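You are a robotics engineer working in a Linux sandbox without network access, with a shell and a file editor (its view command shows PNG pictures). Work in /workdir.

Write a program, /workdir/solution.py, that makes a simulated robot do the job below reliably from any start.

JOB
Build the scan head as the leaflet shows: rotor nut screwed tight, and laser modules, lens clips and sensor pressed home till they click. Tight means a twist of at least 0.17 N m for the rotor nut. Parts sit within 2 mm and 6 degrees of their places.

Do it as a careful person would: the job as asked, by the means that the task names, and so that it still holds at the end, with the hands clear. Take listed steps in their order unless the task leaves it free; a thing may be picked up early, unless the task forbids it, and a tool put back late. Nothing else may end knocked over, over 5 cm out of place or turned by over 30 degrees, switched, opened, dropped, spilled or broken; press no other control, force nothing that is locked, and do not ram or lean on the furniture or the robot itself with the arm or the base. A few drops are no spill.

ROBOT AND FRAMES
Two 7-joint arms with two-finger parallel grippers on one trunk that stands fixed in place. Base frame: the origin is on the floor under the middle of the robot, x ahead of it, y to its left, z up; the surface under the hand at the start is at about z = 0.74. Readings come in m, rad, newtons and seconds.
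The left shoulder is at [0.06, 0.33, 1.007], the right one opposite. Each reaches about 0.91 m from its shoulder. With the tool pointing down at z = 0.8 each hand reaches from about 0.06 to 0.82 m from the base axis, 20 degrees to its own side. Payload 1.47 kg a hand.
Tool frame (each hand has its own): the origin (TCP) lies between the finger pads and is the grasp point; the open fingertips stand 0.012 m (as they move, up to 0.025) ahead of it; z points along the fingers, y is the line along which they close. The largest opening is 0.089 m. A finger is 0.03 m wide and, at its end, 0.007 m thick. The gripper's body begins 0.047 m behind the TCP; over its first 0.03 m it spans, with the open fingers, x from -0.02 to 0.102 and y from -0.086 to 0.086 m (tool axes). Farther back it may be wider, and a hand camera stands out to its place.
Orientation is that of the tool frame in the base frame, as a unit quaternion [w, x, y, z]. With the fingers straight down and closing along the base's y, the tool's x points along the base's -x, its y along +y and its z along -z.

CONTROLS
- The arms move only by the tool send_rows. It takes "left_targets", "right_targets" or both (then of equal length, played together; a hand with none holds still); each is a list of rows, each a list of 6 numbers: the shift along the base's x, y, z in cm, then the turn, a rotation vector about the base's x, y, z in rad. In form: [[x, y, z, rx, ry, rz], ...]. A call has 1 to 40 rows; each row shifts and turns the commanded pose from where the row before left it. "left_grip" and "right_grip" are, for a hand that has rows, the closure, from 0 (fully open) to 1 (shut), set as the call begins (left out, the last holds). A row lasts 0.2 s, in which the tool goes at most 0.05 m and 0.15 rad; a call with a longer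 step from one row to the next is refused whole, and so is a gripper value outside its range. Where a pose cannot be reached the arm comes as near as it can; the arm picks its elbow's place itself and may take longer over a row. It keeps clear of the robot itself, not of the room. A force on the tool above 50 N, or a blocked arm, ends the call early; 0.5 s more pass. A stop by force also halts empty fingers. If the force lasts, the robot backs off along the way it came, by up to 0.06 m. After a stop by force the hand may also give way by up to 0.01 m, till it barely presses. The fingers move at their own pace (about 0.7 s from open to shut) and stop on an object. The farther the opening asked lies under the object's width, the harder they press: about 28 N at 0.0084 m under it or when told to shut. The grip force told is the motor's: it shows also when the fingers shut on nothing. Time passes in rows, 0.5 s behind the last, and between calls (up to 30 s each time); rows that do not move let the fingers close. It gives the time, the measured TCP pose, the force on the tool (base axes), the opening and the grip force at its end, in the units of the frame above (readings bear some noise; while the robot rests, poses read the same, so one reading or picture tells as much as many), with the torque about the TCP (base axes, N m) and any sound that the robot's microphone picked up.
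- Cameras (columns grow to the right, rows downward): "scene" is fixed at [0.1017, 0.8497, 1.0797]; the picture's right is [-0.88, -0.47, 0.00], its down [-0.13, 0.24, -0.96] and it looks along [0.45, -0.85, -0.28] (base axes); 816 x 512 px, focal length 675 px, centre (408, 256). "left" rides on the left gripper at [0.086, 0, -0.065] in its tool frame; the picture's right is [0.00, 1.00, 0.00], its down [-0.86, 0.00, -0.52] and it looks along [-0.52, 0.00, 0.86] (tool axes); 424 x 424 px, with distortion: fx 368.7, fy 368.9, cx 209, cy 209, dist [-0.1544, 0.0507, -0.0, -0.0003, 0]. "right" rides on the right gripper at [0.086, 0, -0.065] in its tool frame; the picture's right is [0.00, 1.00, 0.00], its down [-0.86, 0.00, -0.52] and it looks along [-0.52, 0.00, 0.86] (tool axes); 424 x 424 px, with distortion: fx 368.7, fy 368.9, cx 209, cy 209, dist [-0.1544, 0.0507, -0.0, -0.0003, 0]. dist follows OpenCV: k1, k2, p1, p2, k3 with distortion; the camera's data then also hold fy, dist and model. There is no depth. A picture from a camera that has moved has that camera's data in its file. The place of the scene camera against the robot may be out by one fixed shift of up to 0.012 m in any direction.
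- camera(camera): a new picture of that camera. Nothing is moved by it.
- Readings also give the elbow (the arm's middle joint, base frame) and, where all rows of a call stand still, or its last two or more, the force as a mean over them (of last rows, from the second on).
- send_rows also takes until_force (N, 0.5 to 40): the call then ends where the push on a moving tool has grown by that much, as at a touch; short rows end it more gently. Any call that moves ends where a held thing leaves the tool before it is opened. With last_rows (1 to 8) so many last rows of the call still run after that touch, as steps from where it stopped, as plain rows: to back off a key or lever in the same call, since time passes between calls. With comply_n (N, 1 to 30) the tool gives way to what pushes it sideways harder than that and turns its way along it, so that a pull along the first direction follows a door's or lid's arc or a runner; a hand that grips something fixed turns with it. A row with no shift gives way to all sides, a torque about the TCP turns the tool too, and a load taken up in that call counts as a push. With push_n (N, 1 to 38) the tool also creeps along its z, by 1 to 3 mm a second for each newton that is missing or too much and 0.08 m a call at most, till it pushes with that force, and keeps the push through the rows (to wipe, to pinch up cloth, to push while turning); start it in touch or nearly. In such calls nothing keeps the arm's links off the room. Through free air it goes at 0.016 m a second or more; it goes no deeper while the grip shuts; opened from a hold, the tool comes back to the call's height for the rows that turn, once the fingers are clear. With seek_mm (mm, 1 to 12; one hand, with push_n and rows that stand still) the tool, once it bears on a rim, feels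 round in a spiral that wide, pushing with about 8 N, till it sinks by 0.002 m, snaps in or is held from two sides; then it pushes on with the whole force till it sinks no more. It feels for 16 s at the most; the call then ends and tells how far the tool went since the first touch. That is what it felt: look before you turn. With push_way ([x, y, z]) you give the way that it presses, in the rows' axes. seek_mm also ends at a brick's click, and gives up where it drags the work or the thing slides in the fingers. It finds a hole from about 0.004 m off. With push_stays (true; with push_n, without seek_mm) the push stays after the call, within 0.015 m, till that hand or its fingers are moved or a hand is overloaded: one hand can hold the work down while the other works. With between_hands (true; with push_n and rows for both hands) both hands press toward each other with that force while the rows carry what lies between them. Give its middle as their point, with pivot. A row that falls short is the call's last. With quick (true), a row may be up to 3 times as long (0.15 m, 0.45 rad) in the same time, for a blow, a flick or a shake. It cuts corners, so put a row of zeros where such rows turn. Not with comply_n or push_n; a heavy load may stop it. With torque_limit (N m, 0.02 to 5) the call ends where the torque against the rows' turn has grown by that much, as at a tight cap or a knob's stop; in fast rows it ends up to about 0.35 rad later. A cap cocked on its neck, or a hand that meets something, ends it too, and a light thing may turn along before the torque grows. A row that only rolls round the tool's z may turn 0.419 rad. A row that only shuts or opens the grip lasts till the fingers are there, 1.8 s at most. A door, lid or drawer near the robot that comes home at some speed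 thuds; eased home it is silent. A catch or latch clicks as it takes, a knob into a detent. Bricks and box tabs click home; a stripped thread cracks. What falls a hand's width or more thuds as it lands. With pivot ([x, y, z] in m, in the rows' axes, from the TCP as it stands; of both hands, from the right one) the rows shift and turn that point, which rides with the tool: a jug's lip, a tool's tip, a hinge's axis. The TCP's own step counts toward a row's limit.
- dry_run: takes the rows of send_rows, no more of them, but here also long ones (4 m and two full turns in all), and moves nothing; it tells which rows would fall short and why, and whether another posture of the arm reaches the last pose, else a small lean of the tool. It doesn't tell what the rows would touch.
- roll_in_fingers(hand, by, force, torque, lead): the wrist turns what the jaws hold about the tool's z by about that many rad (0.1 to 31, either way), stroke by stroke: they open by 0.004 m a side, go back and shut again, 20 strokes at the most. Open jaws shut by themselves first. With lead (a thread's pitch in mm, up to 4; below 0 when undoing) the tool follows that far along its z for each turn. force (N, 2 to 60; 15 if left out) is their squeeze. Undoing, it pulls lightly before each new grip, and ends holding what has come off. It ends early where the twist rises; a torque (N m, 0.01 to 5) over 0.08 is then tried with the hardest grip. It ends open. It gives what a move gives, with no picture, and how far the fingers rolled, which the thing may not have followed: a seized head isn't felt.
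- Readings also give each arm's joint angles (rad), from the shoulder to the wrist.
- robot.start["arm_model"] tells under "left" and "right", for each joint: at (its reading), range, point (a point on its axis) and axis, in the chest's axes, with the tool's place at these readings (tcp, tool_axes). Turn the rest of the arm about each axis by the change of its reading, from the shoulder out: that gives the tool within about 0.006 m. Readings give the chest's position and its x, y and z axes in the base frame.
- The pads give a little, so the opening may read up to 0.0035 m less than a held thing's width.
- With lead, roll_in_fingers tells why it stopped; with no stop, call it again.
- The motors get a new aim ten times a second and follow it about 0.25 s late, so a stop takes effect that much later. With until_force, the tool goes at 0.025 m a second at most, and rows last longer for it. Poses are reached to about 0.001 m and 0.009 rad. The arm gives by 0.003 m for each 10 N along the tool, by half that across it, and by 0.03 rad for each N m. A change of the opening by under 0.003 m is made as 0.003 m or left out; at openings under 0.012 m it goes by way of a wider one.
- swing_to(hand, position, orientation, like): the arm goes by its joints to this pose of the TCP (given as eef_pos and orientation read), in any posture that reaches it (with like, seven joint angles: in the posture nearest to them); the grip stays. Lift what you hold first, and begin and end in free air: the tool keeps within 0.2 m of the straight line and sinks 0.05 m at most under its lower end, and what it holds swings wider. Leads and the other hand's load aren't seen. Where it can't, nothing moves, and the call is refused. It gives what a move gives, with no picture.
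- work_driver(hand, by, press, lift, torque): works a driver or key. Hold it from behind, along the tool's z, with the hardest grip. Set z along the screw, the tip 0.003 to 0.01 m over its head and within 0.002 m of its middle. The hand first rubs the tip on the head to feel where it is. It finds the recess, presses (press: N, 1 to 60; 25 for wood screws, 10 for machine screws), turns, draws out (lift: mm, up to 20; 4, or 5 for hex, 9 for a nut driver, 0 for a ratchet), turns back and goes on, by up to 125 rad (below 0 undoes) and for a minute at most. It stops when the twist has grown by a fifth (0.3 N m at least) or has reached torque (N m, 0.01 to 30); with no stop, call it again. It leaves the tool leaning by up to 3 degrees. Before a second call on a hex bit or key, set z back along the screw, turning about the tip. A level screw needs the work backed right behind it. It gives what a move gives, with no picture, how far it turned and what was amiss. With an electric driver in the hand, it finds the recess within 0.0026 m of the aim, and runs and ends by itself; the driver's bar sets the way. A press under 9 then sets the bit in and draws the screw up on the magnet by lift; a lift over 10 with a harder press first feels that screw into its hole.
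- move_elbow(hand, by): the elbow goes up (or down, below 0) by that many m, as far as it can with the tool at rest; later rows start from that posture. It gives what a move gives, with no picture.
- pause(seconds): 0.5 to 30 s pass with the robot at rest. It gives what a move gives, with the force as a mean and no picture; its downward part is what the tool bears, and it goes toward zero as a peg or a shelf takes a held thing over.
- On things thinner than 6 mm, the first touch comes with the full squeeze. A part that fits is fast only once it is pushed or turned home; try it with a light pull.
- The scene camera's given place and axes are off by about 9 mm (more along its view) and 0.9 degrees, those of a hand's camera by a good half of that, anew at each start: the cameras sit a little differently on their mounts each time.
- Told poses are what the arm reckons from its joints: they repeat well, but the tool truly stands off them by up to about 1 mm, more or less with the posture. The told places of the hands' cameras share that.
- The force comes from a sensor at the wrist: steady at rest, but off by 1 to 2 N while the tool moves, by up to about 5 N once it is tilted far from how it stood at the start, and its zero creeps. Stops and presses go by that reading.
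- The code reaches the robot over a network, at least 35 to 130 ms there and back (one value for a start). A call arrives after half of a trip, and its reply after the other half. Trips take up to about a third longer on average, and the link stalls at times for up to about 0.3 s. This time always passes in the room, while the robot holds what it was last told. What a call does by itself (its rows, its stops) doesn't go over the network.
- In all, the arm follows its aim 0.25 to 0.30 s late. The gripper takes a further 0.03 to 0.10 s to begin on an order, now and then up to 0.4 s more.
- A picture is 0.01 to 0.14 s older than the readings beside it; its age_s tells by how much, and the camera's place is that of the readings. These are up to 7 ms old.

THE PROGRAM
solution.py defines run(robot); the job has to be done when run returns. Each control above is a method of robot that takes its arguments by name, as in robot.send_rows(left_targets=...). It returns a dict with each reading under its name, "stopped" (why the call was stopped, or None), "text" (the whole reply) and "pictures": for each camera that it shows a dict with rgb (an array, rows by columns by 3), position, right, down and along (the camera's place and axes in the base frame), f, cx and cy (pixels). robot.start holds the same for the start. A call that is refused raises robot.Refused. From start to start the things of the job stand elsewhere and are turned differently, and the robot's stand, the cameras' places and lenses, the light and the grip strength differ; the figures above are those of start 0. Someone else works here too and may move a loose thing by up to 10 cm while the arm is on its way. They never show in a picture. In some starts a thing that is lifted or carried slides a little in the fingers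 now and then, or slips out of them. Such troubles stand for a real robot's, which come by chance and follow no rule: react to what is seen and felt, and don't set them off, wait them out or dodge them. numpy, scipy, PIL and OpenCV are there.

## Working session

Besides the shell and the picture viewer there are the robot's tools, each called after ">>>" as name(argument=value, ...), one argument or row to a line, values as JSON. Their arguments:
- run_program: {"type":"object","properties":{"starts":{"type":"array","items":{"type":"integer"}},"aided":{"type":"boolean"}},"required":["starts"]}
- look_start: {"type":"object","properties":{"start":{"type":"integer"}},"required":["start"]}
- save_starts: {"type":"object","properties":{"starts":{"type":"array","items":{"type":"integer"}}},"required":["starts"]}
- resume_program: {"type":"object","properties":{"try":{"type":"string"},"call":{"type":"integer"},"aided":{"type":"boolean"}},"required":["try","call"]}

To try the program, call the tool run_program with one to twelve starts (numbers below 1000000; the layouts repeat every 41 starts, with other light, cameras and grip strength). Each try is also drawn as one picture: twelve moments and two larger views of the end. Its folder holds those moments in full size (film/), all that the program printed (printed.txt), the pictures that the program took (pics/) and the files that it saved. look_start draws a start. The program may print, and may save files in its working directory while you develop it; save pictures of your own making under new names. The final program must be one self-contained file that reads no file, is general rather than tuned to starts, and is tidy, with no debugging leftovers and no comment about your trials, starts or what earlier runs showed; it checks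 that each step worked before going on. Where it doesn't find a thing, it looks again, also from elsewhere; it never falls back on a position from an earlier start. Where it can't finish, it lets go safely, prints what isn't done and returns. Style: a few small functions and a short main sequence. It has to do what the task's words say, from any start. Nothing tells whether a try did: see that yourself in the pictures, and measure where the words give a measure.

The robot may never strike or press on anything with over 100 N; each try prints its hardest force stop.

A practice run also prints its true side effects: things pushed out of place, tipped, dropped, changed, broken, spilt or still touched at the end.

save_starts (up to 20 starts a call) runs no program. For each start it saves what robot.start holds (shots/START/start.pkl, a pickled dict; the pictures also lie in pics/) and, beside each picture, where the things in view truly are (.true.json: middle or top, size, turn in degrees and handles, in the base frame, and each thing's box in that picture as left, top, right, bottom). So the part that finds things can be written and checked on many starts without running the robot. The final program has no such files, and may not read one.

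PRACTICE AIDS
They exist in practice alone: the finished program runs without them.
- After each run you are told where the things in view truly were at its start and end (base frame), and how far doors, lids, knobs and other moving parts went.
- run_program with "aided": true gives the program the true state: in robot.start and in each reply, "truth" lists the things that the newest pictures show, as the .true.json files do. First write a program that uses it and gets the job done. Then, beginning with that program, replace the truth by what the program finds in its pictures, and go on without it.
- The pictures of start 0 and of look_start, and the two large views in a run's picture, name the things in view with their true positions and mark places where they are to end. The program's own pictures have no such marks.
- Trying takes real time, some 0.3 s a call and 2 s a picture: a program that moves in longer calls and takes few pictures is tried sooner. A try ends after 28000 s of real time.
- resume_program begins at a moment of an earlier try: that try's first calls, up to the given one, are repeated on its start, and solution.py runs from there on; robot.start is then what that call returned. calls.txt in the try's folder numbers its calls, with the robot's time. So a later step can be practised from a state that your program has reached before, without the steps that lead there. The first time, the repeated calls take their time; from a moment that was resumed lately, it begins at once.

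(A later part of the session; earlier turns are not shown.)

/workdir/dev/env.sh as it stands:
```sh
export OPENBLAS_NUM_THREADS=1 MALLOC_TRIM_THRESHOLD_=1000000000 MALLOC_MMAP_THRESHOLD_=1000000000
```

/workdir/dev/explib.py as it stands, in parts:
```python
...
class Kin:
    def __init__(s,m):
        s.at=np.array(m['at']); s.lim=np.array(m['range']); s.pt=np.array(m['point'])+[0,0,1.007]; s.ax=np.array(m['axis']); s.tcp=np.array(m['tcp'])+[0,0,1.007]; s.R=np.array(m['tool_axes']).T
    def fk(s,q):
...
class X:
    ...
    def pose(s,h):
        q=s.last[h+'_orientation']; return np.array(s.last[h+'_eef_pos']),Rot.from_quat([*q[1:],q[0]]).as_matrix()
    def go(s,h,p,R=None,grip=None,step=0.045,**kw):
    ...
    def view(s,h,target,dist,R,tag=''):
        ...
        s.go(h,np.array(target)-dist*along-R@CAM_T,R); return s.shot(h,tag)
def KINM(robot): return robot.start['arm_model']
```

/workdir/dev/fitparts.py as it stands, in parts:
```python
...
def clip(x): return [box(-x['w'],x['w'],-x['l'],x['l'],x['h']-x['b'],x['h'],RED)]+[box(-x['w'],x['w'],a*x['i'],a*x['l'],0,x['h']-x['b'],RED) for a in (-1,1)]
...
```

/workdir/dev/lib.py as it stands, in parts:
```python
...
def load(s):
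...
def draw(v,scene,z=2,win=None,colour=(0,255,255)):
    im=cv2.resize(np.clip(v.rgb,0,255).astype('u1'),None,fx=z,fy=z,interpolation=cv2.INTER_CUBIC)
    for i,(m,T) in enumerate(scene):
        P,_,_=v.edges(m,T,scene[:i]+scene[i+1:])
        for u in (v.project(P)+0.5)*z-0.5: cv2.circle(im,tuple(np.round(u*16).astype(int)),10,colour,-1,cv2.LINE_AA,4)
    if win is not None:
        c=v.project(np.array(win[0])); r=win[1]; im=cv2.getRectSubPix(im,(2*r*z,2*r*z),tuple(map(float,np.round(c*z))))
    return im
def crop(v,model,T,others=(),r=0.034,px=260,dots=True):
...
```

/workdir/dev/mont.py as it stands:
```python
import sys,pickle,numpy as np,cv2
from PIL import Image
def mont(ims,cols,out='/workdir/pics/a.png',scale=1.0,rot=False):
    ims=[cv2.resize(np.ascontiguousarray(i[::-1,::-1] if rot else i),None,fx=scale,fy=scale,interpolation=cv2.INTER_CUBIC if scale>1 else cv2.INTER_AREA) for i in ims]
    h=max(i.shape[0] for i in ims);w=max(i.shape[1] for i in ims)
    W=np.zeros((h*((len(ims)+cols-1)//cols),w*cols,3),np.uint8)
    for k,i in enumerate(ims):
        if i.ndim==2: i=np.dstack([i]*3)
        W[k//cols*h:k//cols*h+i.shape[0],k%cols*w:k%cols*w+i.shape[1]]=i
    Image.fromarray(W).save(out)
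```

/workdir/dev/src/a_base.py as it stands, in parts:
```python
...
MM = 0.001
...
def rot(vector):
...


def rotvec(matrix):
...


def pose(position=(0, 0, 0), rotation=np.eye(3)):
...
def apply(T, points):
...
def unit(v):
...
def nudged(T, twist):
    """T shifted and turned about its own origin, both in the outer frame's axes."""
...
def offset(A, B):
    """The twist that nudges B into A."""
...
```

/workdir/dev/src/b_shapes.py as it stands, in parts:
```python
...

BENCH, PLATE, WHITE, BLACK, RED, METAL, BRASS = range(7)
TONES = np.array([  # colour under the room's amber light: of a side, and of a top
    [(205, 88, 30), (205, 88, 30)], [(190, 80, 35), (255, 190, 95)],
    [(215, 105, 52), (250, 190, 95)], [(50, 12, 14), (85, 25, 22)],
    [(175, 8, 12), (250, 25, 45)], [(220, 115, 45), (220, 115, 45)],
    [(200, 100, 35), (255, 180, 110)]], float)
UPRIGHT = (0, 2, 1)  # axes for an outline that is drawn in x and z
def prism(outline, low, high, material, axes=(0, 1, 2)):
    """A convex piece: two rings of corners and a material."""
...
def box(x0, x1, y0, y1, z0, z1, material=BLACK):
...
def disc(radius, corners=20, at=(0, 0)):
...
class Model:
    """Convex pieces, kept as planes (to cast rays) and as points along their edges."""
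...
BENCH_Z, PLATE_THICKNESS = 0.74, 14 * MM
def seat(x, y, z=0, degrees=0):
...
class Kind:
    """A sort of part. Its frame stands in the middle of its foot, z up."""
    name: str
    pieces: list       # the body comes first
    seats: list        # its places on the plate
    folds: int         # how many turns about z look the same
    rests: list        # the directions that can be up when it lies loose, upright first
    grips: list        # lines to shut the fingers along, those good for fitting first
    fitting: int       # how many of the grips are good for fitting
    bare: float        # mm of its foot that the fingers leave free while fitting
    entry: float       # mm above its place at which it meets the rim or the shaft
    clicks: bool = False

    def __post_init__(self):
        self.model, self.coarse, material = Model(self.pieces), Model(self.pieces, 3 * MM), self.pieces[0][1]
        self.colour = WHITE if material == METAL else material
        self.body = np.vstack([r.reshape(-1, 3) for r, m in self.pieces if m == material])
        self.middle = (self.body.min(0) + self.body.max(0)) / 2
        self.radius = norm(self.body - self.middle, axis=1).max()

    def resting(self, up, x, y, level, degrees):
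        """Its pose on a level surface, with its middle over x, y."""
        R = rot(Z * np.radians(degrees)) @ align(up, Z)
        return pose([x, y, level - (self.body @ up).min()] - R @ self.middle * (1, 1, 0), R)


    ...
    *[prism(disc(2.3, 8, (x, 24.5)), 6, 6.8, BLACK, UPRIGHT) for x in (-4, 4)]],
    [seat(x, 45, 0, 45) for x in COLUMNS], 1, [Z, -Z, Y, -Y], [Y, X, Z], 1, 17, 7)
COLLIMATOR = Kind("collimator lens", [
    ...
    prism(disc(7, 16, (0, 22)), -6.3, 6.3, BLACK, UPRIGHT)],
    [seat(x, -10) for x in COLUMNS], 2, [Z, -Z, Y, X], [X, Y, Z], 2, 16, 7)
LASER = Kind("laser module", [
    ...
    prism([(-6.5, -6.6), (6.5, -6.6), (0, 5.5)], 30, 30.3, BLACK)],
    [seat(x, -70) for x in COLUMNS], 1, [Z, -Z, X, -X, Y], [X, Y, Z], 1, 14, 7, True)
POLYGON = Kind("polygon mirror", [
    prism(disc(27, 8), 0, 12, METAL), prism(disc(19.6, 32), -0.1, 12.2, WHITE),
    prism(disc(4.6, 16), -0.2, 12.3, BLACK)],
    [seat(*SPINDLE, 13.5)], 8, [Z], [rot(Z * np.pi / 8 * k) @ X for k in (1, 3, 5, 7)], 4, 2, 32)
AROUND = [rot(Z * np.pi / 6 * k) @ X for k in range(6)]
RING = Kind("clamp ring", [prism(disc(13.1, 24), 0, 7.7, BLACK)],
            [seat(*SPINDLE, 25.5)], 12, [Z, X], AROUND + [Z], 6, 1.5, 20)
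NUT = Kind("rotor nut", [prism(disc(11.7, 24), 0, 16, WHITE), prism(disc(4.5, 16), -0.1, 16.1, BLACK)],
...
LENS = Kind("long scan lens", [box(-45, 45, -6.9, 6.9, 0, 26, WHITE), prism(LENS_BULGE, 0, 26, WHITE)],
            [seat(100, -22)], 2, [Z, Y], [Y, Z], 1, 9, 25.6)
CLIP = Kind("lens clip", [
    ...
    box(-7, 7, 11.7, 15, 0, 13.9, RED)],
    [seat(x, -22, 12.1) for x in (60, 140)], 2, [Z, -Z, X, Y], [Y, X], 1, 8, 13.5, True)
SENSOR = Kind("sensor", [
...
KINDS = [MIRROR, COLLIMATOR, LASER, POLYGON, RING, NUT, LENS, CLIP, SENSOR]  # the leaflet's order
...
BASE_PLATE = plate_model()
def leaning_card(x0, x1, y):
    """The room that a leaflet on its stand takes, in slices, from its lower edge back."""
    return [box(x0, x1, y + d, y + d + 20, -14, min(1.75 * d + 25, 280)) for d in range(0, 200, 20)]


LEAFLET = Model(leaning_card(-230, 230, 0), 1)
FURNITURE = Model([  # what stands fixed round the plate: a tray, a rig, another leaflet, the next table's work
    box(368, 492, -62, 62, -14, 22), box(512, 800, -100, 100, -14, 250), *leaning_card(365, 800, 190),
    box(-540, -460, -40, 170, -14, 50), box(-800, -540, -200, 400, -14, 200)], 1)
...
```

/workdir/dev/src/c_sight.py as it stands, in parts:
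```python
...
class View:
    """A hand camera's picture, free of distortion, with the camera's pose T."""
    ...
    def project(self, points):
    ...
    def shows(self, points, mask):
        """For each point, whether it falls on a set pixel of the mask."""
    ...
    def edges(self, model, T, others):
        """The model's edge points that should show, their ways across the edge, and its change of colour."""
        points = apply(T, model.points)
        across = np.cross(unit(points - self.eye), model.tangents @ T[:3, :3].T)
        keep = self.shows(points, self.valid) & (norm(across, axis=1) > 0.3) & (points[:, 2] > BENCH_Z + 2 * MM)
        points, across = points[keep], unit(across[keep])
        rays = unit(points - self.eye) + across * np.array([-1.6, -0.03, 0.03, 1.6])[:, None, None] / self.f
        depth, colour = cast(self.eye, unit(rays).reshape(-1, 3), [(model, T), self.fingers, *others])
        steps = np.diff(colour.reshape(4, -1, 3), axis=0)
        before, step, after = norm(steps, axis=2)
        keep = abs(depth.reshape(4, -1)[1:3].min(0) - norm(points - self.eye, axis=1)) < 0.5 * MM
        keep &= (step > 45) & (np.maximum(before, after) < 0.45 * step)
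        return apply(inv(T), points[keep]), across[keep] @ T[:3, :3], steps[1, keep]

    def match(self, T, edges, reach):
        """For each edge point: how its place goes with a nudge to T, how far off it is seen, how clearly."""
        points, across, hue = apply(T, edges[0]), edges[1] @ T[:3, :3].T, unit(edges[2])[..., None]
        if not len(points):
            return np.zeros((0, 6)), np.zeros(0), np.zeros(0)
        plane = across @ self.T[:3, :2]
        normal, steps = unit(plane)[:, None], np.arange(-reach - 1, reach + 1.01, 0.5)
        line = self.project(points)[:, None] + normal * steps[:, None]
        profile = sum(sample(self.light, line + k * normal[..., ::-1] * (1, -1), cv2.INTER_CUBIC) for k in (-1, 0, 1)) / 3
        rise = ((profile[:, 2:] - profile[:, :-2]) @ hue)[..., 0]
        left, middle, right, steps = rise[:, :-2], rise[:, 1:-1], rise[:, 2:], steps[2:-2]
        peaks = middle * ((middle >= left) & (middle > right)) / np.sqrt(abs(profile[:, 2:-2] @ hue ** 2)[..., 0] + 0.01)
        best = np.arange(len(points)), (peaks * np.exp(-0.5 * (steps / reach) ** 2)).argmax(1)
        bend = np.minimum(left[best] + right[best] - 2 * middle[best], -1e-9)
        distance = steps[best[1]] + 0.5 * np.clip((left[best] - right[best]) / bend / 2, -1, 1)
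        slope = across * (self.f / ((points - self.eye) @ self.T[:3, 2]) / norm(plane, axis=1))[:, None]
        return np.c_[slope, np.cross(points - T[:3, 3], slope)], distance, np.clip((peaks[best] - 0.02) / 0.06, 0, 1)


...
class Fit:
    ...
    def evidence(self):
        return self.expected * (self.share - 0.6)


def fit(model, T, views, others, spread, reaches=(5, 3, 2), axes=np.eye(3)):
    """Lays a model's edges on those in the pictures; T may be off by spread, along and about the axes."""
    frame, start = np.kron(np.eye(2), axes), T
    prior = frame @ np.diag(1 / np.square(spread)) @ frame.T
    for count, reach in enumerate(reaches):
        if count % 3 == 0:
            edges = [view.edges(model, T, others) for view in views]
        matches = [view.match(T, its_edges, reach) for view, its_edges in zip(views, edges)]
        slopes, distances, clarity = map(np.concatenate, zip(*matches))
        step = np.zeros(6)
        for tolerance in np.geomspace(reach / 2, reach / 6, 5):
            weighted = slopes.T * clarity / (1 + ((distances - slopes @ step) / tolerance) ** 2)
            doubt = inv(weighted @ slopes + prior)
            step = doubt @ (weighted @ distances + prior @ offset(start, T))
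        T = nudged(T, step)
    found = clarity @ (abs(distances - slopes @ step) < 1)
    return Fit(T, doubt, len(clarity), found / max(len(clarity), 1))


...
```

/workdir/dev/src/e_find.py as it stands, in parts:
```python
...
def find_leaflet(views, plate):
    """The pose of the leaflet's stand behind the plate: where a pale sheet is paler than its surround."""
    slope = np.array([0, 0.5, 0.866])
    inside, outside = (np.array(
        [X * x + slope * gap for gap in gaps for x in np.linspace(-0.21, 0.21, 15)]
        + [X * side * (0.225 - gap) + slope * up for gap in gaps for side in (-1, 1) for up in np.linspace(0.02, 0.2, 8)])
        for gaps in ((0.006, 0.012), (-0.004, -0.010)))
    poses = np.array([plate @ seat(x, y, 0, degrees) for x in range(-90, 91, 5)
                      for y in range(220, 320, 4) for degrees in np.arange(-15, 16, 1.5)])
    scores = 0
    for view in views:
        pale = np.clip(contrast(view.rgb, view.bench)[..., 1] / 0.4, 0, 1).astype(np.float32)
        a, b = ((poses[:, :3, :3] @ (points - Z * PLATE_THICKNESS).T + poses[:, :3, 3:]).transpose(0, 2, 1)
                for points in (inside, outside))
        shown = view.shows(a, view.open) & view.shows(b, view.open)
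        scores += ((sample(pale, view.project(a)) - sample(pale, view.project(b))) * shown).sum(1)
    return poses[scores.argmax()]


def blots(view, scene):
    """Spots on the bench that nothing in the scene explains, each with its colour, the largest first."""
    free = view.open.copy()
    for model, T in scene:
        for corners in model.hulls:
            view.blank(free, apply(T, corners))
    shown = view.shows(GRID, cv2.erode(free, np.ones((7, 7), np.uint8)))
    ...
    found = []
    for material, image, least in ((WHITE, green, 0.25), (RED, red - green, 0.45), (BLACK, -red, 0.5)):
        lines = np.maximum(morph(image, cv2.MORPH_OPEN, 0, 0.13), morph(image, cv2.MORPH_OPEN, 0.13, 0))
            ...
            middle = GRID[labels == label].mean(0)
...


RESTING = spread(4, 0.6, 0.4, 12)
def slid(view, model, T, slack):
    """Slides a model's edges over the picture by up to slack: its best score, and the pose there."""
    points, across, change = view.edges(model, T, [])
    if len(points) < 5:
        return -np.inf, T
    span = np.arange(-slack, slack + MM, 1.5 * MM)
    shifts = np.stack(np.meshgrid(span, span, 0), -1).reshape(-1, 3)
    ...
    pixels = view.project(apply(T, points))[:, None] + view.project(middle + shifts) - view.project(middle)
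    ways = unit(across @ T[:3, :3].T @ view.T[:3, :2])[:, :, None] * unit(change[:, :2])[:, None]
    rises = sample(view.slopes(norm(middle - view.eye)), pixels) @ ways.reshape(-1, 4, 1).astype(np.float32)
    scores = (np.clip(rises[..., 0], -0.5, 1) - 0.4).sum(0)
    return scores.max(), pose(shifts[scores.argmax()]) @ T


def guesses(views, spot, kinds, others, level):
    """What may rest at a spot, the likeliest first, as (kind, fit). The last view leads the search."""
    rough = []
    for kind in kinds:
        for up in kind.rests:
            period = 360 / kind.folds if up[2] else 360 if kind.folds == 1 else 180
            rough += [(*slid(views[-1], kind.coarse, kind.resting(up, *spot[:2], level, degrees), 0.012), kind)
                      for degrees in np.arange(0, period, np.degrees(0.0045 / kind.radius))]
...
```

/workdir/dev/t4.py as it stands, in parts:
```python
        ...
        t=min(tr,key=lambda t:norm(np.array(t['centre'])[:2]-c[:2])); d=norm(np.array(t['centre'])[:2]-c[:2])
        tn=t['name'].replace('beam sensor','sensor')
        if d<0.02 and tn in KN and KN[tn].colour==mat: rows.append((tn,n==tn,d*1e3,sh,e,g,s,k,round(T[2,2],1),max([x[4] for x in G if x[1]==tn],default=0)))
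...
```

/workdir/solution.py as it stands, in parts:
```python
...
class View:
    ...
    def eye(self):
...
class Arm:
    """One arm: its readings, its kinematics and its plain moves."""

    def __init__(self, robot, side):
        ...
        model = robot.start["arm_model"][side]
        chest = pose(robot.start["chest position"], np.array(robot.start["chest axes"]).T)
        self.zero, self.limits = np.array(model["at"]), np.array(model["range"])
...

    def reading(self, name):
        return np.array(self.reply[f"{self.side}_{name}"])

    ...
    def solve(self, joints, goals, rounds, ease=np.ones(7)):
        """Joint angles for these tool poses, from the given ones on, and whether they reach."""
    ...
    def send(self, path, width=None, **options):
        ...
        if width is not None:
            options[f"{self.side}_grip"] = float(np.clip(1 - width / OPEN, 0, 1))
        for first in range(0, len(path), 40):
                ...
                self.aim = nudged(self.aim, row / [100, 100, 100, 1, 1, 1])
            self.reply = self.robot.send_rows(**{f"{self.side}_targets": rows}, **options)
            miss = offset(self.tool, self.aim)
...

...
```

```bash
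cd /workdir; python - <<'E'
s=open('/workdir/dev/src/e_find.py').read()
s=s.replace("np.linspace(-0.21, 0.21, 15)","np.linspace(-0.2, 0.2, 15)").replace("(0.225 - gap)","(0.21 - gap)").replace("range(-90, 91, 5)","range(-132, 133, 6)").replace("range(220, 320, 4)","range(220, 300, 4)").replace("np.arange(-15, 16, 1.5)","range(-16, 17, 2)").replace("(points - Z * PLATE_THICKNESS)","(points - Z * 0.011)")
open('/workdir/dev/src/e_find.py','w').write(s)
s=open('/workdir/dev/src/b_shapes.py').read()
s=s.replace("LEAFLET = Model(leaning_card(-230, 230, 0), 1)","LEAFLET = Model(leaning_card(-215, 215, -2), 1)")
s=s.replace("box(x0, x1, y + d, y + d + 20, -14, min(1.75 * d + 25, 280)) for d in range(0, 200, 20)","box(x0, x1, y + d, y + d + 10, -14, min(1.75 * d + 8, 255)) for d in range(0, 170, 10)")
s=s.replace("[Y, X], 1, 8, 13.5, True)","[Y, X], 1, 11.7, 13.5, True)")
open('/workdir/dev/src/b_shapes.py','w').write(s)
E
cat > dev/src/d_arm.py <<'E'


# ---------------------------------------------------------------- arms

OPEN = 0.0888


class Arm:
    """One arm: its readings, its kinematics and its plain moves."""

    def __init__(self, robot, side):
        self.robot, self.side, self.reply = robot, side, robot.start
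        model = robot.start["arm_model"][side]
        chest = pose(robot.start["chest position"], np.array(robot.start["chest axes"]).T)
        self.zero, self.limits = np.array(model["at"]), np.array(model["range"])
        self.pivots, self.axes = apply(chest, np.array(model["point"])), np.array(model["axis"]) @ chest[:3, :3].T
        self.end = chest @ pose(model["tcp"], np.array(model["tool_axes"]).T)
        self.shoulder, self.aim, self.correction = self.pivots[0], self.tool, np.eye(4)
        self.parked = False

    def reading(self, name):
        return np.array(self.reply[f"{self.side}_{name}"])

    @property
    def tool(self):
        turn = Rotation.from_quat(np.roll(self.reading("orientation"), -1))
        return pose(self.reading("eef_pos"), turn.as_matrix())

    @property
    def width(self):
        return float(self.reading("width"))

    def chain(self, joints):
        """For rows of joint angles: the tool's poses, and the joints' places and axes."""
        turns = rot((self.axes * (joints - self.zero)[..., None]).reshape(-1, 3)).reshape(-1, 7, 3, 3)
        T, pivots, axes = np.tile(np.eye(4), (len(joints), 1, 1)), [], []
        for i, (pivot, axis) in enumerate(zip(self.pivots, self.axes)):
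            pivots.append(T[:, :3, :3] @ pivot + T[:, :3, 3])
            axes.append(T[:, :3, :3] @ axis)
            T[:, :3, :3] = T[:, :3, :3] @ turns[:, i]
            T[:, :3, 3] = pivots[-1] - T[:, :3, :3] @ pivot
        return T @ self.end, np.stack(pivots, 1), np.stack(axes, 1)

    def postures(self, goals):
        """An elbow-up posture for each tool pose, the wrist's place in it, and whether it is a good one."""
        out = goals[:, :3, 3] - 0.2 * goals[:, :3, 2] - self.shoulder
        joints = np.tile([0, 0.3, 0, 1.6, 0, 1.2, 0], (len(goals), 1))
        joints[:, 0] = np.arctan2(out[:, 1], out[:, 0]) * self.axes[0, 2]
        roll = self.chain(joints)[0].transpose(0, 2, 1)[:, :3, :3] @ goals[:, :3, :3]
        joints[:, 6] = -np.arctan2(roll[:, 1, 0] - roll[:, 0, 1], roll[:, 0, 0] + roll[:, 1, 1])
        for _ in range(10):
            tools, pivots, axes = self.chain(joints)
            turn = rotvec(goals[:, :3, :3] @ tools[:, :3, :3].transpose(0, 2, 1))
            error = np.c_[goals[:, :3, 3] - tools[:, :3, 3], 0.2 * turn]
            effect = np.concatenate([np.cross(axes, tools[:, None, :3, 3] - pivots), 0.2 * axes], 2)
            effect[:, 2] = 0  # the upper arm doesn't roll
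            step = (effect @ np.linalg.solve(effect.transpose(0, 2, 1) @ effect + 1e-4 * np.eye(6), error[..., None]))[..., 0]
            joints += step / np.maximum(1, abs(step).max(1, keepdims=True) / 0.7)
        joints[:, 6] = (joints[:, 6] + np.pi) % (2 * np.pi) - np.pi
        wrist = pivots[:, 5]
        good = (norm(error, axis=1) < MM) & (norm(wrist - self.shoulder, axis=1) < 0.637) & (wrist[:, 0] > 0.14)
        good &= np.minimum(joints - self.limits[:, 0], self.limits[:, 1] - joints).min(1) > 0.14
        return joints, wrist, good & (joints[:, 5] > 0.25)

    def send(self, path, **options):
        """Plays tool poses as rows. Returns why it was stopped, if it was."""
        rows, scale = [], np.repeat([100, 1], 3)
        for T in path:
            row = offset(T, self.aim) * scale
            rows.append(np.r_[row[:3].round(2), row[3:].round(3)])
            self.aim = nudged(self.aim, rows[-1] / scale)
        self.reply = self.robot.send_rows(**{f"{self.side}_targets": np.array(rows).tolist()}, **options)
        if self.reply["stopped"] or "push_n" in options:
            self.aim = self.tool
        return self.reply["stopped"]

    def move(self, goal, step=0.04, **options):
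        """Goes straight to a pose."""
        way = offset(goal, self.aim)
        count = min(int(max(norm(way[:3]) / step, norm(way[3:]) / 0.1)) + 1, 40)
        return self.send([nudged(self.aim, way * (i + 1) / count) for i in range(count)], **options)

    def grip(self, width):
        self.send([self.aim], **{f"{self.side}_grip": float(np.clip(1 - width / OPEN, 0, 1))})

    def swing(self, goal, joints):
        try:
            self.reply = self.robot.swing_to(
                hand=self.side, position=goal[:3, 3].tolist(), like=joints.tolist(),
                orientation=np.roll(Rotation.from_matrix(goal[:3, :3]).as_quat(), 1).tolist())
        except self.robot.Refused as refusal:
            return str(refusal)
        self.aim = self.tool if self.reply["stopped"] else goal
        return self.reply["stopped"]

    def look(self):
        return View(self.robot.camera(camera=self.side)["pictures"][self.side], self.width, self.correction)
E
cat > dev/src/f_world.py <<'E'


# ---------------------------------------------------------------- what is where

@dataclass(eq=False)
class Part:
    kind: Kind
    T: np.ndarray
    evidence: float = 0
    place: int = None  # which of its kind's places it has been put in

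    @property
    def middle(self):
        return apply(self.T, self.kind.middle)


class Bench:
    """The plate, the leaflet and the parts, as last seen."""

    def __init__(self, plate):
        self.plate, self.parts = plate, []
        self.leaflets = [plate @ seat(x, 200) for x in (-130, 130)]  # anywhere here, till it has been seen

    def scene(self, without=None):
        return [(BASE_PLATE, self.plate)] + [(p.kind.model, p.T) for p in self.parts if p is not without]

    def furniture(self):
        return [(FURNITURE, self.plate)] + [(LEAFLET, T) for T in self.leaflets]

    def relief(self, without=None):
        return Relief(self.scene(without) + self.furniture())

    def loose(self, kind=None):
        return [p for p in self.parts if p.place is None and kind in (None, p.kind)]

    def notice(self, view, without=None):
        """Forgets the loose parts that a picture shows to be gone, and adds those that are new in it."""
        for part in self.loose():
            if part is not without and view.shows(apply(part.T, part.kind.body), view.open).all():
                found = fit(part.kind.model, part.T, [view], self.scene(part), RESTING, (4, 3, 2))
                if found.expected > 20 and found.share < 0.5:
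                    self.parts.remove(part)
        for spot, colour in blots(view, self.scene() + self.furniture()):
            if apply(inv(self.plate), spot)[1] > -0.2 and not self.near(spot, 0.022):
                self.identify(view, spot, [kind for kind in KINDS if kind.colour == colour])

    def near(self, spot, distance):
        return [p for p in self.parts if norm((p.middle - spot)[:2]) < distance]

    def identify(self, view, spot, kinds):
        for kind, found in guesses([view], spot, kinds, self.scene(), BENCH_Z)[:1]:
            whole = view.shows(apply(found.T, kind.body), view.open).all()
            if whole and found.share > 0.75 and found.evidence > 8:
                self.parts.append(Part(kind, found.T, found.evidence))


class Relief:
    """How high things stand over each spot of the bench."""
    CORNER, STEP, SHAPE = np.array([0, -0.9]), 1.5 * MM, (1200, 800)

    def __init__(self, scene):
        self.maps = {0: np.full(self.SHAPE, BENCH_Z, np.float32)}
        hulls = [apply(T, corners) for model, T in scene for corners in model.hulls]
        for corners in sorted(hulls, key=lambda corners: corners[:, 2].max()):
            cv2.fillConvexPoly(self.maps[0], cv2.convexHull(self.cells(corners)), corners[:, 2].max())

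    def cells(self, points):
        return ((points[..., :2] - self.CORNER) / self.STEP + 0.5).astype(np.int32)

    def room(self, points, margin):
        """The least height of each set of points over whatever stands within the margin of them."""
        if margin not in self.maps:
            size = 2 * round(margin / self.STEP) + 1
            shape = cv2.MORPH_ELLIPSE if size < 20 else cv2.MORPH_RECT
            self.maps[margin] = cv2.dilate(self.maps[0], cv2.getStructuringElement(shape, (size, size)))
        u, v = np.moveaxis(self.cells(points), -1, 0)
        under = self.maps[margin][v.clip(0, self.SHAPE[0] - 1), u.clip(0, self.SHAPE[1] - 1)]
        return (points[..., 2] - under).min(-1)
E
cat > dev/t7.py <<'E'
exec(open('lib.py').read())
cal=pickle.load(open('cal.pkl','rb'))
for s in map(int,sys.argv[1:]):
    _,S=load(s); truth={}
    for p in S:
        for t in p['truth']: truth[(t['name'].replace('beam sensor','sensor'),*np.round(t['centre'],2))]=t
    V=[View(p,p['width'],cal[s,p['hand']][0]) for p in S if p['tag']=='survey']; B=Bench(cal[s,'left'][1]); t0=time.time()
    B.leaflets=[find_leaflet([V[i] for i in (1,2,5,6)],B.plate)]
    for v in V: B.notice(v)
    tr=[(k[0],t) for k,t in truth.items() if k[0] in [K.name for K in KINDS]]
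    miss=[(n,np.round(apply(inv(B.plate),np.array(t['centre']))[:2],2).tolist()) for n,t in tr if not any(p.kind.name==n and norm(p.middle[:2]-t['centre'][:2])<0.008 for p in B.parts)]
    print(s,[len(B.loose(k)) for k in KINDS],'miss',miss,'minev',round(min(p.evidence for p in B.parts)),round(time.time()-t0),flush=True)
    pickle.dump((B.plate,B.leaflets,[(KINDS.index(p.kind),p.T) for p in B.parts]),open(f'/workdir/dev/bench{s}.pkl','wb'))
E
cd dev; . ./env.sh; (python t7.py 0 1 2 3 4 5 &  python t7.py 6 7 8 9 10 11; wait) 2>&1 | tail -20
```

```text
6 [4, 4, 4, 1, 1, 1, 1, 2, 1] miss [] minev 9 35
0 [4, 4, 4, 1, 1, 1, 1, 2, 1] miss [] minev 11 41
7 [4, 4, 4, 0, 0, 1, 1, 1, 1] miss [('polygon mirror', [0.28, -0.01]), ('clamp ring', [0.2, 0.1]), ('lens clip', [0.11, -0.15])] minev 9 34
1 [4, 4, 4, 0, 1, 1, 1, 1, 1] miss [('polygon mirror', [0.27, -0.13])] minev 12 48
8 [4, 4, 4, 0, 1, 1, 1, 1, 1] miss [('polygon mirror', [0.23, 0.02])] minev 10 29
2 [4, 4, 3, 1, 1, 1, 1, 2, 1] miss [('laser module', [-0.39, 0.09])] minev 9 37
9 [4, 4, 3, 1, 1, 1, 1, 2, 1] miss [('laser module', [-0.29, -0.17])] minev 11 40
3 [4, 3, 4, 1, 0, 1, 1, 1, 0] miss [('collimator lens', [-0.28, 0.15]), ('clamp ring', [0.23, 0.07]), ('lens clip', [0.17, -0.16]), ('sensor', [0.34, -0.13])] minev 14 48
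10 [4, 4, 4, 0, 1, 1, 1, 1, 1] miss [('polygon mirror', [0.24, 0.19])] minev 10 57
4 [4, 3, 4, 0, 0, 1, 1, 2, 1] miss [('collimator lens', [-0.3, -0.14]), ('polygon mirror', [0.25, -0.07]), ('clamp ring', [0.3, 0.05])] minev 9 46
11 [4, 4, 4, 0, 1, 1, 1, 1, 1] miss [('polygon mirror', [0.1, 0.17]), ('lens clip', [-0.03, -0.15])] minev 11 33
5 [4, 3, 4, 0, 1, 1, 1, 1, 1] miss [('collimator lens', [-0.29, -0.11]), ('polygon mirror', [0.21, -0.15])] minev 10 35
```

```bash
cd /workdir/dev; . ./env.sh; cat > t8.py <<'E'
exec(open('lib.py').read())
cal=pickle.load(open('cal.pkl','rb')); KN={k.name:k for k in KINDS}; ims=[]
for s in (1,2,3,4,5,7,9,11):
    _,S=load(s); truth={}
    for p in S:
        for t in p['truth']: truth[(t['name'].replace('beam sensor','sensor'),*np.round(t['centre'],2))]=t
    V=[View(p,p['width'],cal[s,p['hand']][0]) for p in S if p['tag']=='survey']; P,Lf,parts=pickle.load(open(f'bench{s}.pkl','rb'))
    for k,t in truth.items():
        if k[0] not in KN: continue
        K=KN[k[0]]; c=np.array(t['centre'])
        if any(KINDS[i] is K and norm(apply(T,K.middle)[:2]-c[:2])<0.008 for i,T in parts): continue
        vs=[v for v in V if v.shows(c,v.open)]
        if not vs: print(s,K.name,'unseen'); continue
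        v=min(vs,key=lambda v:norm(v.project(c)-231)); seeds=[(round(norm(sp-c)*1e3),m) for sp,m in blots(v,[(BASE_PLATE,P),(FURNITURE,P),(LEAFLET,Lf[0])]) if norm(sp-c)<0.03]
        G=guesses([v],c,[K],[(BASE_PLATE,P)],BENCH_Z)
        if G: f=G[0][1]; print(s,K.name,seeds,f.expected,round(f.share,2),round(f.evidence),v.shows(apply(f.T,K.body),v.open).all()); ims.append(crop(v,K.model,f.T,px=220))
        else: print(s,K.name,seeds,'no guess')
mont(ims,7)
E
python t8.py
```

```text
1 polygon mirror [(8, 2)] 112 0.65 6 True
2 laser module [(4, 4)] 140 0.68 12 True
3 collimator lens [(2, 3)] 35 0.72 4 True
3 clamp ring [(13, 3)] 30 1.0 12 True
3 lens clip [(8, 4), (8, 3)] 34 0.57 -1 False
3 sensor [(17, 2)] 60 0.96 21 True
4 collimator lens [(4, 3)] 29 0.87 8 True
4 polygon mirror [(9, 2), (24, 3)] 112 0.71 13 True
4 clamp ring [(11, 3)] 30 1.0 12 True
5 collimator lens [] 65 0.94 22 True
5 polygon mirror [(9, 2)] 109 0.45 -16 True
7 polygon mirror [(9, 2)] 112 0.63 4 True
7 clamp ring [(13, 3)] 30 1.0 12 True
7 lens clip [(12, 4)] 31 0.67 2 True
9 laser module [(12, 4)] 76 0.66 5 True
11 polygon mirror [(9, 2)] 112 0.36 -27 True
11 lens clip [(10, 4)] 52 0.48 -6 True
```

View /workdir/pics/a.png

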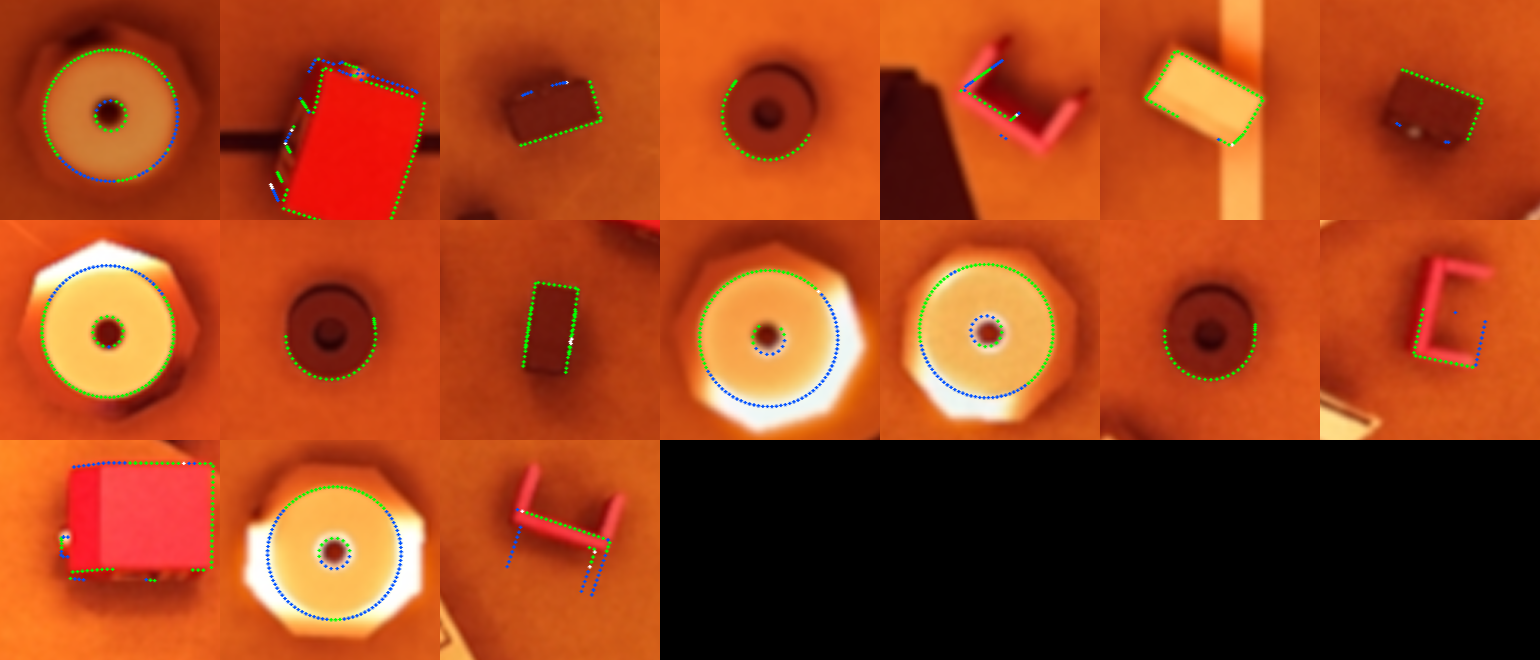

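```bash
cd /workdir; python - <<'E'
s=open('/workdir/dev/src/b_shapes.py').read()
s=s.replace("METAL, BRASS = range(7)","METAL, BRASS, SHINY = range(8)")
s=s.replace("[(200, 100, 35), (255, 180, 110)]], float)","[(200, 100, 35), (255, 180, 110)], [(255, 255, 255), (255, 255, 255)]], float)")
s=s.replace("prism(disc(27, 8), 0, 12, METAL)","prism(disc(27, 8), 0, 12, SHINY)").replace("WHITE if material == METAL else material","WHITE if material == SHINY else material")
s=s.replace("prism(disc(4.6, 16), -0.2, 12.3, BLACK)","prism(disc(4.3, 16), -0.2, 12.3, BLACK)")
open('/workdir/dev/src/b_shapes.py','w').write(s)
s=open('/workdir/dev/src/c_sight.py').read()
s=s.replace('''        return apply(inv(T), points[keep]), across[keep] @ T[:3, :3], steps[1, keep]
''','''        shiny = (colour[:, 2] > 254).reshape(4, -1).any(0)[keep, None]
        hue = unit(np.where(shiny, (2, 2, 1), steps[1, keep]))
        return apply(inv(T), points[keep]), across[keep] @ T[:3, :3], hue, shiny
''')
s=s.replace('"""The model\'s edge points that should show, their ways across the edge, and its change of colour."""','''"""The model's edge points that should show: each with its way across the edge, the change
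        of colour there, and whether it is shiny, so that the change may go either way."""''')
s=s.replace("edges[1] @ T[:3, :3].T, unit(edges[2])[..., None]","edges[1] @ T[:3, :3].T, edges[2][..., None]")
s=s.replace('''        rise = ((profile[:, 2:] - profile[:, :-2]) @ hue)[..., 0]
''','''        profile /= np.sqrt(profile.mean(1, keepdims=True) + 0.01)
        rise = ((profile[:, 2:] - profile[:, :-2]) @ hue)[..., 0]
        rise = np.where(edges[3], abs(rise), rise)
''')
s=s.replace(" / np.sqrt(abs(profile[:, 2:-2] @ hue ** 2)[..., 0] + 0.01)","")
s=s.replace("np.clip((peaks[best] - 0.02) / 0.06, 0, 1)","np.clip((peaks[best] - 0.015) / 0.045, 0, 1)")
open('/workdir/dev/src/c_sight.py','w').write(s)
s=open('/workdir/dev/src/e_find.py').read()
s=s.replace("points, across, change = view.edges(model, T, [])","points, across, hue, shiny = view.edges(model, T, [])").replace("unit(change[:, :2])[:, None]","hue[:, None, :2]")
s=s.replace("scores = (np.clip(rises[..., 0], -0.5, 1) - 0.4).sum(0)","scores = (np.clip(np.where(shiny, abs(rises[..., 0]), rises[..., 0]), -0.5, 1) - 0.4).sum(0)")
s=s.replace("360 / kind.folds if up[2] else 360 if kind.folds == 1 else 180","360 / kind.folds if up[2] else 360")
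open('/workdir/dev/src/e_find.py','w').write(s)
s=open('/workdir/dev/src/f_world.py').read()
s=s.replace("found.share > 0.75 and found.evidence > 8","found.evidence > 4").replace("found.share < 0.5","found.share < 0.4")
open('/workdir/dev/src/f_world.py','w').write(s)
E
cd dev; . ./env.sh; sed -i 's/P,_,_=v.edges(m,T,scene\[:i\]+scene\[i+1:\])/P=apply(T,v.edges(m,T,scene[:i]+scene[i+1:])[0])/' lib.py; (python t7.py 0 1 2 3 4 5 &  python t7.py 6 7 8 9 10 11; wait) 2>&1 | tail -20; python t8.py
```

```text
6 [4, 4, 4, 1, 1, 1, 1, 2, 1] miss [] minev 9 44
0 [4, 4, 4, 1, 0, 1, 1, 2, 1] miss [('clamp ring', [0.11, -0.15])] minev 12 46
7 [4, 5, 4, 1, 0, 1, 1, 2, 1] miss [('clamp ring', [0.2, 0.1])] minev 9 45
1 [4, 4, 4, 0, 2, 1, 1, 2, 1] miss [('polygon mirror', [0.27, -0.13])] minev 6 60
8 [4, 4, 4, 1, 0, 1, 1, 2, 1] miss [('clamp ring', [0.24, 0.09])] minev 10 36
2 [4, 4, 4, 1, 1, 1, 1, 2, 1] miss [] minev 10 40
9 [4, 4, 4, 1, 1, 1, 1, 2, 1] miss [] minev 11 37
3 [5, 5, 4, 1, 0, 1, 1, 2, 0] miss [('clamp ring', [0.23, 0.07]), ('sensor', [0.34, -0.13])] minev 5 47
10 [4, 4, 4, 1, 1, 1, 1, 2, 1] miss [] minev 10 61
4 [4, 6, 4, 1, 0, 2, 1, 2, 1] miss [('clamp ring', [0.3, 0.05])] minev 5 46
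11 [4, 4, 4, 1, 1, 1, 1, 2, 1] miss [] minev 11 35
5 [4, 3, 4, 1, 2, 1, 1, 2, 1] miss [('collimator lens', [-0.29, -0.11])] minev 4 45
1 polygon mirror [(8, 2)] 147 0.57 -5 True
3 clamp ring [(13, 3)] 30 1.0 12 True
3 sensor [(17, 2)] 60 0.98 23 True
4 clamp ring [(11, 3)] 30 1.0 12 True
5 collimator lens [] 65 0.99 25 True
7 clamp ring [(13, 3)] 30 1.0 12 True
```

```bash
cd /workdir; python - <<'E'
s=open('/workdir/dev/src/b_shapes.py').read()
s=s.replace("[(50, 12, 14), (85, 25, 22)]","[(50, 12, 14), (105, 28, 20)]")
s=s.replace('''    rests: list        # the directions that can be up when it lies loose, upright first
''','''    rests: list        # the directions that are up when it is laid out
    falls: list        # others that can be up after a fall
''')
s=s.replace("1, [Z, -Z, Y, -Y], [Y, X, Z], 1, 17, 7)","1, [Z], [-Z, Y, -Y], [Y, X, Z], 1, 17, 7)")
s=s.replace("2, [Z, -Z, Y, X], [X, Y, Z]","2, [Z], [-Z, Y, X], [X, Y, Z]")
s=s.replace("1, [Z, -Z, X, -X, Y], [X, Y, Z]","1, [Z, X, -X], [-Z, Y], [X, Y, Z]")
s=s.replace("8, [Z], [rot","8, [Z], [], [rot").replace("12, [Z, X], AROUND","12, [Z], [X], AROUND").replace("2, [Z, Y], [Y, Z]","2, [Z], [Y], [Y, Z]").replace("2, [Z, -Z, X, Y], [Y, X]","2, [Z, X], [-Z, Y], [Y, X]")
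open('/workdir/dev/src/b_shapes.py','w').write(s)
s=open('/workdir/dev/src/c_sight.py').read()
s=s.replace("(self.share - 0.6)","(self.share - 0.7)")
open('/workdir/dev/src/c_sight.py','w').write(s)
s=open('/workdir/dev/src/e_find.py').read()
s=s.replace("def guesses(views, spot, kinds, others, level):","def guesses(views, spot, kinds, others, level, fallen=False):").replace("for up in kind.rests:","for up in kind.rests + kind.falls * fallen:")
open('/workdir/dev/src/e_find.py','w').write(s)
s=open('/workdir/dev/src/f_world.py').read()
s=s.replace("found.evidence > 4","found.evidence > 0 and found.expected > 20")
open('/workdir/dev/src/f_world.py','w').write(s)
E
cd dev; . ./env.sh; (python t7.py 0 1 2 3 4 5 &  python t7.py 6 7 8 9 10 11; wait) 2>&1 | tail -20; python t8.py
```

```text
0 [4, 4, 4, 1, 1, 1, 1, 2, 1] miss [] minev 1 19
6 [4, 3, 4, 1, 1, 1, 1, 2, 1] miss [('collimator lens', [-0.37, -0.1])] minev 3 21
7 [4, 4, 4, 1, 1, 1, 1, 2, 1] miss [('collimator lens', [-0.1, 0.15])] minev 0 20
1 [4, 4, 4, 0, 1, 1, 1, 2, 1] miss [('polygon mirror', [0.27, -0.13])] minev 4 27
8 [4, 3, 4, 1, 1, 1, 1, 2, 1] miss [('collimator lens', [-0.35, 0.14])] minev 2 18
2 [4, 4, 4, 1, 1, 1, 1, 2, 1] miss [] minev 4 23
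9 [4, 3, 4, 1, 1, 1, 1, 2, 1] miss [('collimator lens', [-0.23, 0.19])] minev 5 22
3 [4, 3, 4, 1, 1, 1, 1, 2, 0] miss [('collimator lens', [-0.28, 0.15]), ('sensor', [0.34, -0.13])] minev 4 24
10 [4, 2, 4, 1, 1, 1, 1, 2, 1] miss [('collimator lens', [-0.02, -0.14]), ('collimator lens', [-0.24, 0.18])] minev 10 26
4 [4, 3, 4, 1, 1, 1, 1, 2, 1] miss [('collimator lens', [0.05, 0.15])] minev 1 22
11 [4, 4, 4, 1, 1, 1, 1, 2, 1] miss [] minev 2 18
5 [4, 3, 4, 0, 1, 1, 1, 2, 1] miss [('collimator lens', [-0.29, -0.11]), ('polygon mirror', [0.21, -0.15])] minev 4 20
1 polygon mirror [(8, 2)] 147 0.56 -21 True
3 collimator lens [(2, 3)] 57 0.46 -14 True
3 sensor [(17, 2)] 60 0.98 17 True
4 collimator lens [(3, 3)] 25 0.54 -4 True
5 collimator lens [] 65 0.99 19 True
5 polygon mirror [(9, 2)] 139 0.7 0 True
7 collimator lens [(2, 3)] 50 0.73 1 True
9 collimator lens [(3, 3)] 49 0.56 -7 True
```

```bash
cd /workdir; python - <<'E'
s=open('/workdir/dev/src/b_shapes.py').read()
s=s.replace("[(50, 12, 14), (105, 28, 20)]","[(50, 12, 14), (85, 25, 22)]")
s=s.replace("BRASS, SHINY = range(8)","BRASS, SHINY, GREY = range(9)").replace("(255, 255, 255)]], float)","(255, 255, 255)], [(60, 12, 12), (135, 38, 22)]], float)")
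s=s.replace("[prism(disc(13.1, 24), 0, 7.7, BLACK)]","[prism(disc(13.1, 24), 0, 7.7, GREY), prism(disc(4.5, 16), -0.1, 7.8, BLACK)]")
s=s.replace("WHITE if material == SHINY else material","{SHINY: WHITE, GREY: BLACK}.get(material, material)")
open('/workdir/dev/src/b_shapes.py','w').write(s)
s=open('/workdir/dev/src/c_sight.py').read()
s=s.replace("self.expected * (self.share - 0.7)","np.sqrt(self.expected) * (self.share - 0.4)")
open('/workdir/dev/src/c_sight.py','w').write(s)
s=open('/workdir/dev/src/e_find.py').read()
s=s.replace("(BLACK, -red, 0.5)","(BLACK, -red, 0.38)").replace("slack + MM, 1.5 * MM)","slack + MM, 1.8 * MM)").replace("degrees), 0.012)","degrees), 0.0162)")
open('/workdir/dev/src/e_find.py','w').write(s)
s=open('/workdir/dev/src/f_world.py').read()
s=s.replace("found.evidence > 0 and found.expected > 20","found.evidence > 1.7")
open('/workdir/dev/src/f_world.py','w').write(s)
E
cd dev; . ./env.sh; (python t7.py 0 1 2 3 4 5 &  python t7.py 6 7 8 9 10 11; wait) 2>&1 | tail -20; python t8.py
```

```text
6 [4, 4, 4, 1, 1, 1, 1, 2, 1] miss [] minev 2 23
0 [4, 4, 4, 1, 1, 1, 1, 2, 1] miss [] minev 3 25
7 [4, 4, 4, 1, 1, 1, 1, 2, 1] miss [] minev 3 19
1 [4, 4, 4, 1, 1, 1, 1, 2, 1] miss [] minev 2 29
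8 [4, 4, 4, 1, 1, 1, 1, 2, 1] miss [] minev 3 18
2 [4, 4, 4, 1, 1, 1, 1, 2, 1] miss [] minev 3 20
9 [4, 4, 4, 1, 1, 1, 1, 2, 1] miss [] minev 2 18
3 [4, 4, 4, 1, 1, 1, 1, 2, 1] miss [] minev 2 20
10 [4, 5, 4, 1, 1, 1, 1, 2, 1] miss [] minev 2 32
4 [4, 4, 4, 1, 1, 1, 1, 2, 1] miss [] minev 2 22
11 [4, 4, 4, 1, 1, 1, 1, 2, 1] miss [] minev 3 20
5 [4, 4, 4, 1, 1, 1, 1, 2, 1] miss [] minev 3 25Traceback (most recent call last):
  File "/workdir/dev/t8.py", line 18, in <module>
    mont(ims,7)
    ~~~~^^^^^^^
  File "/workdir/dev/mont.py", line 5, in mont
    h=max(i.shape[0] for i in ims);w=max(i.shape[1] for i in ims)
ValueError: max() iterable argument is empty
```

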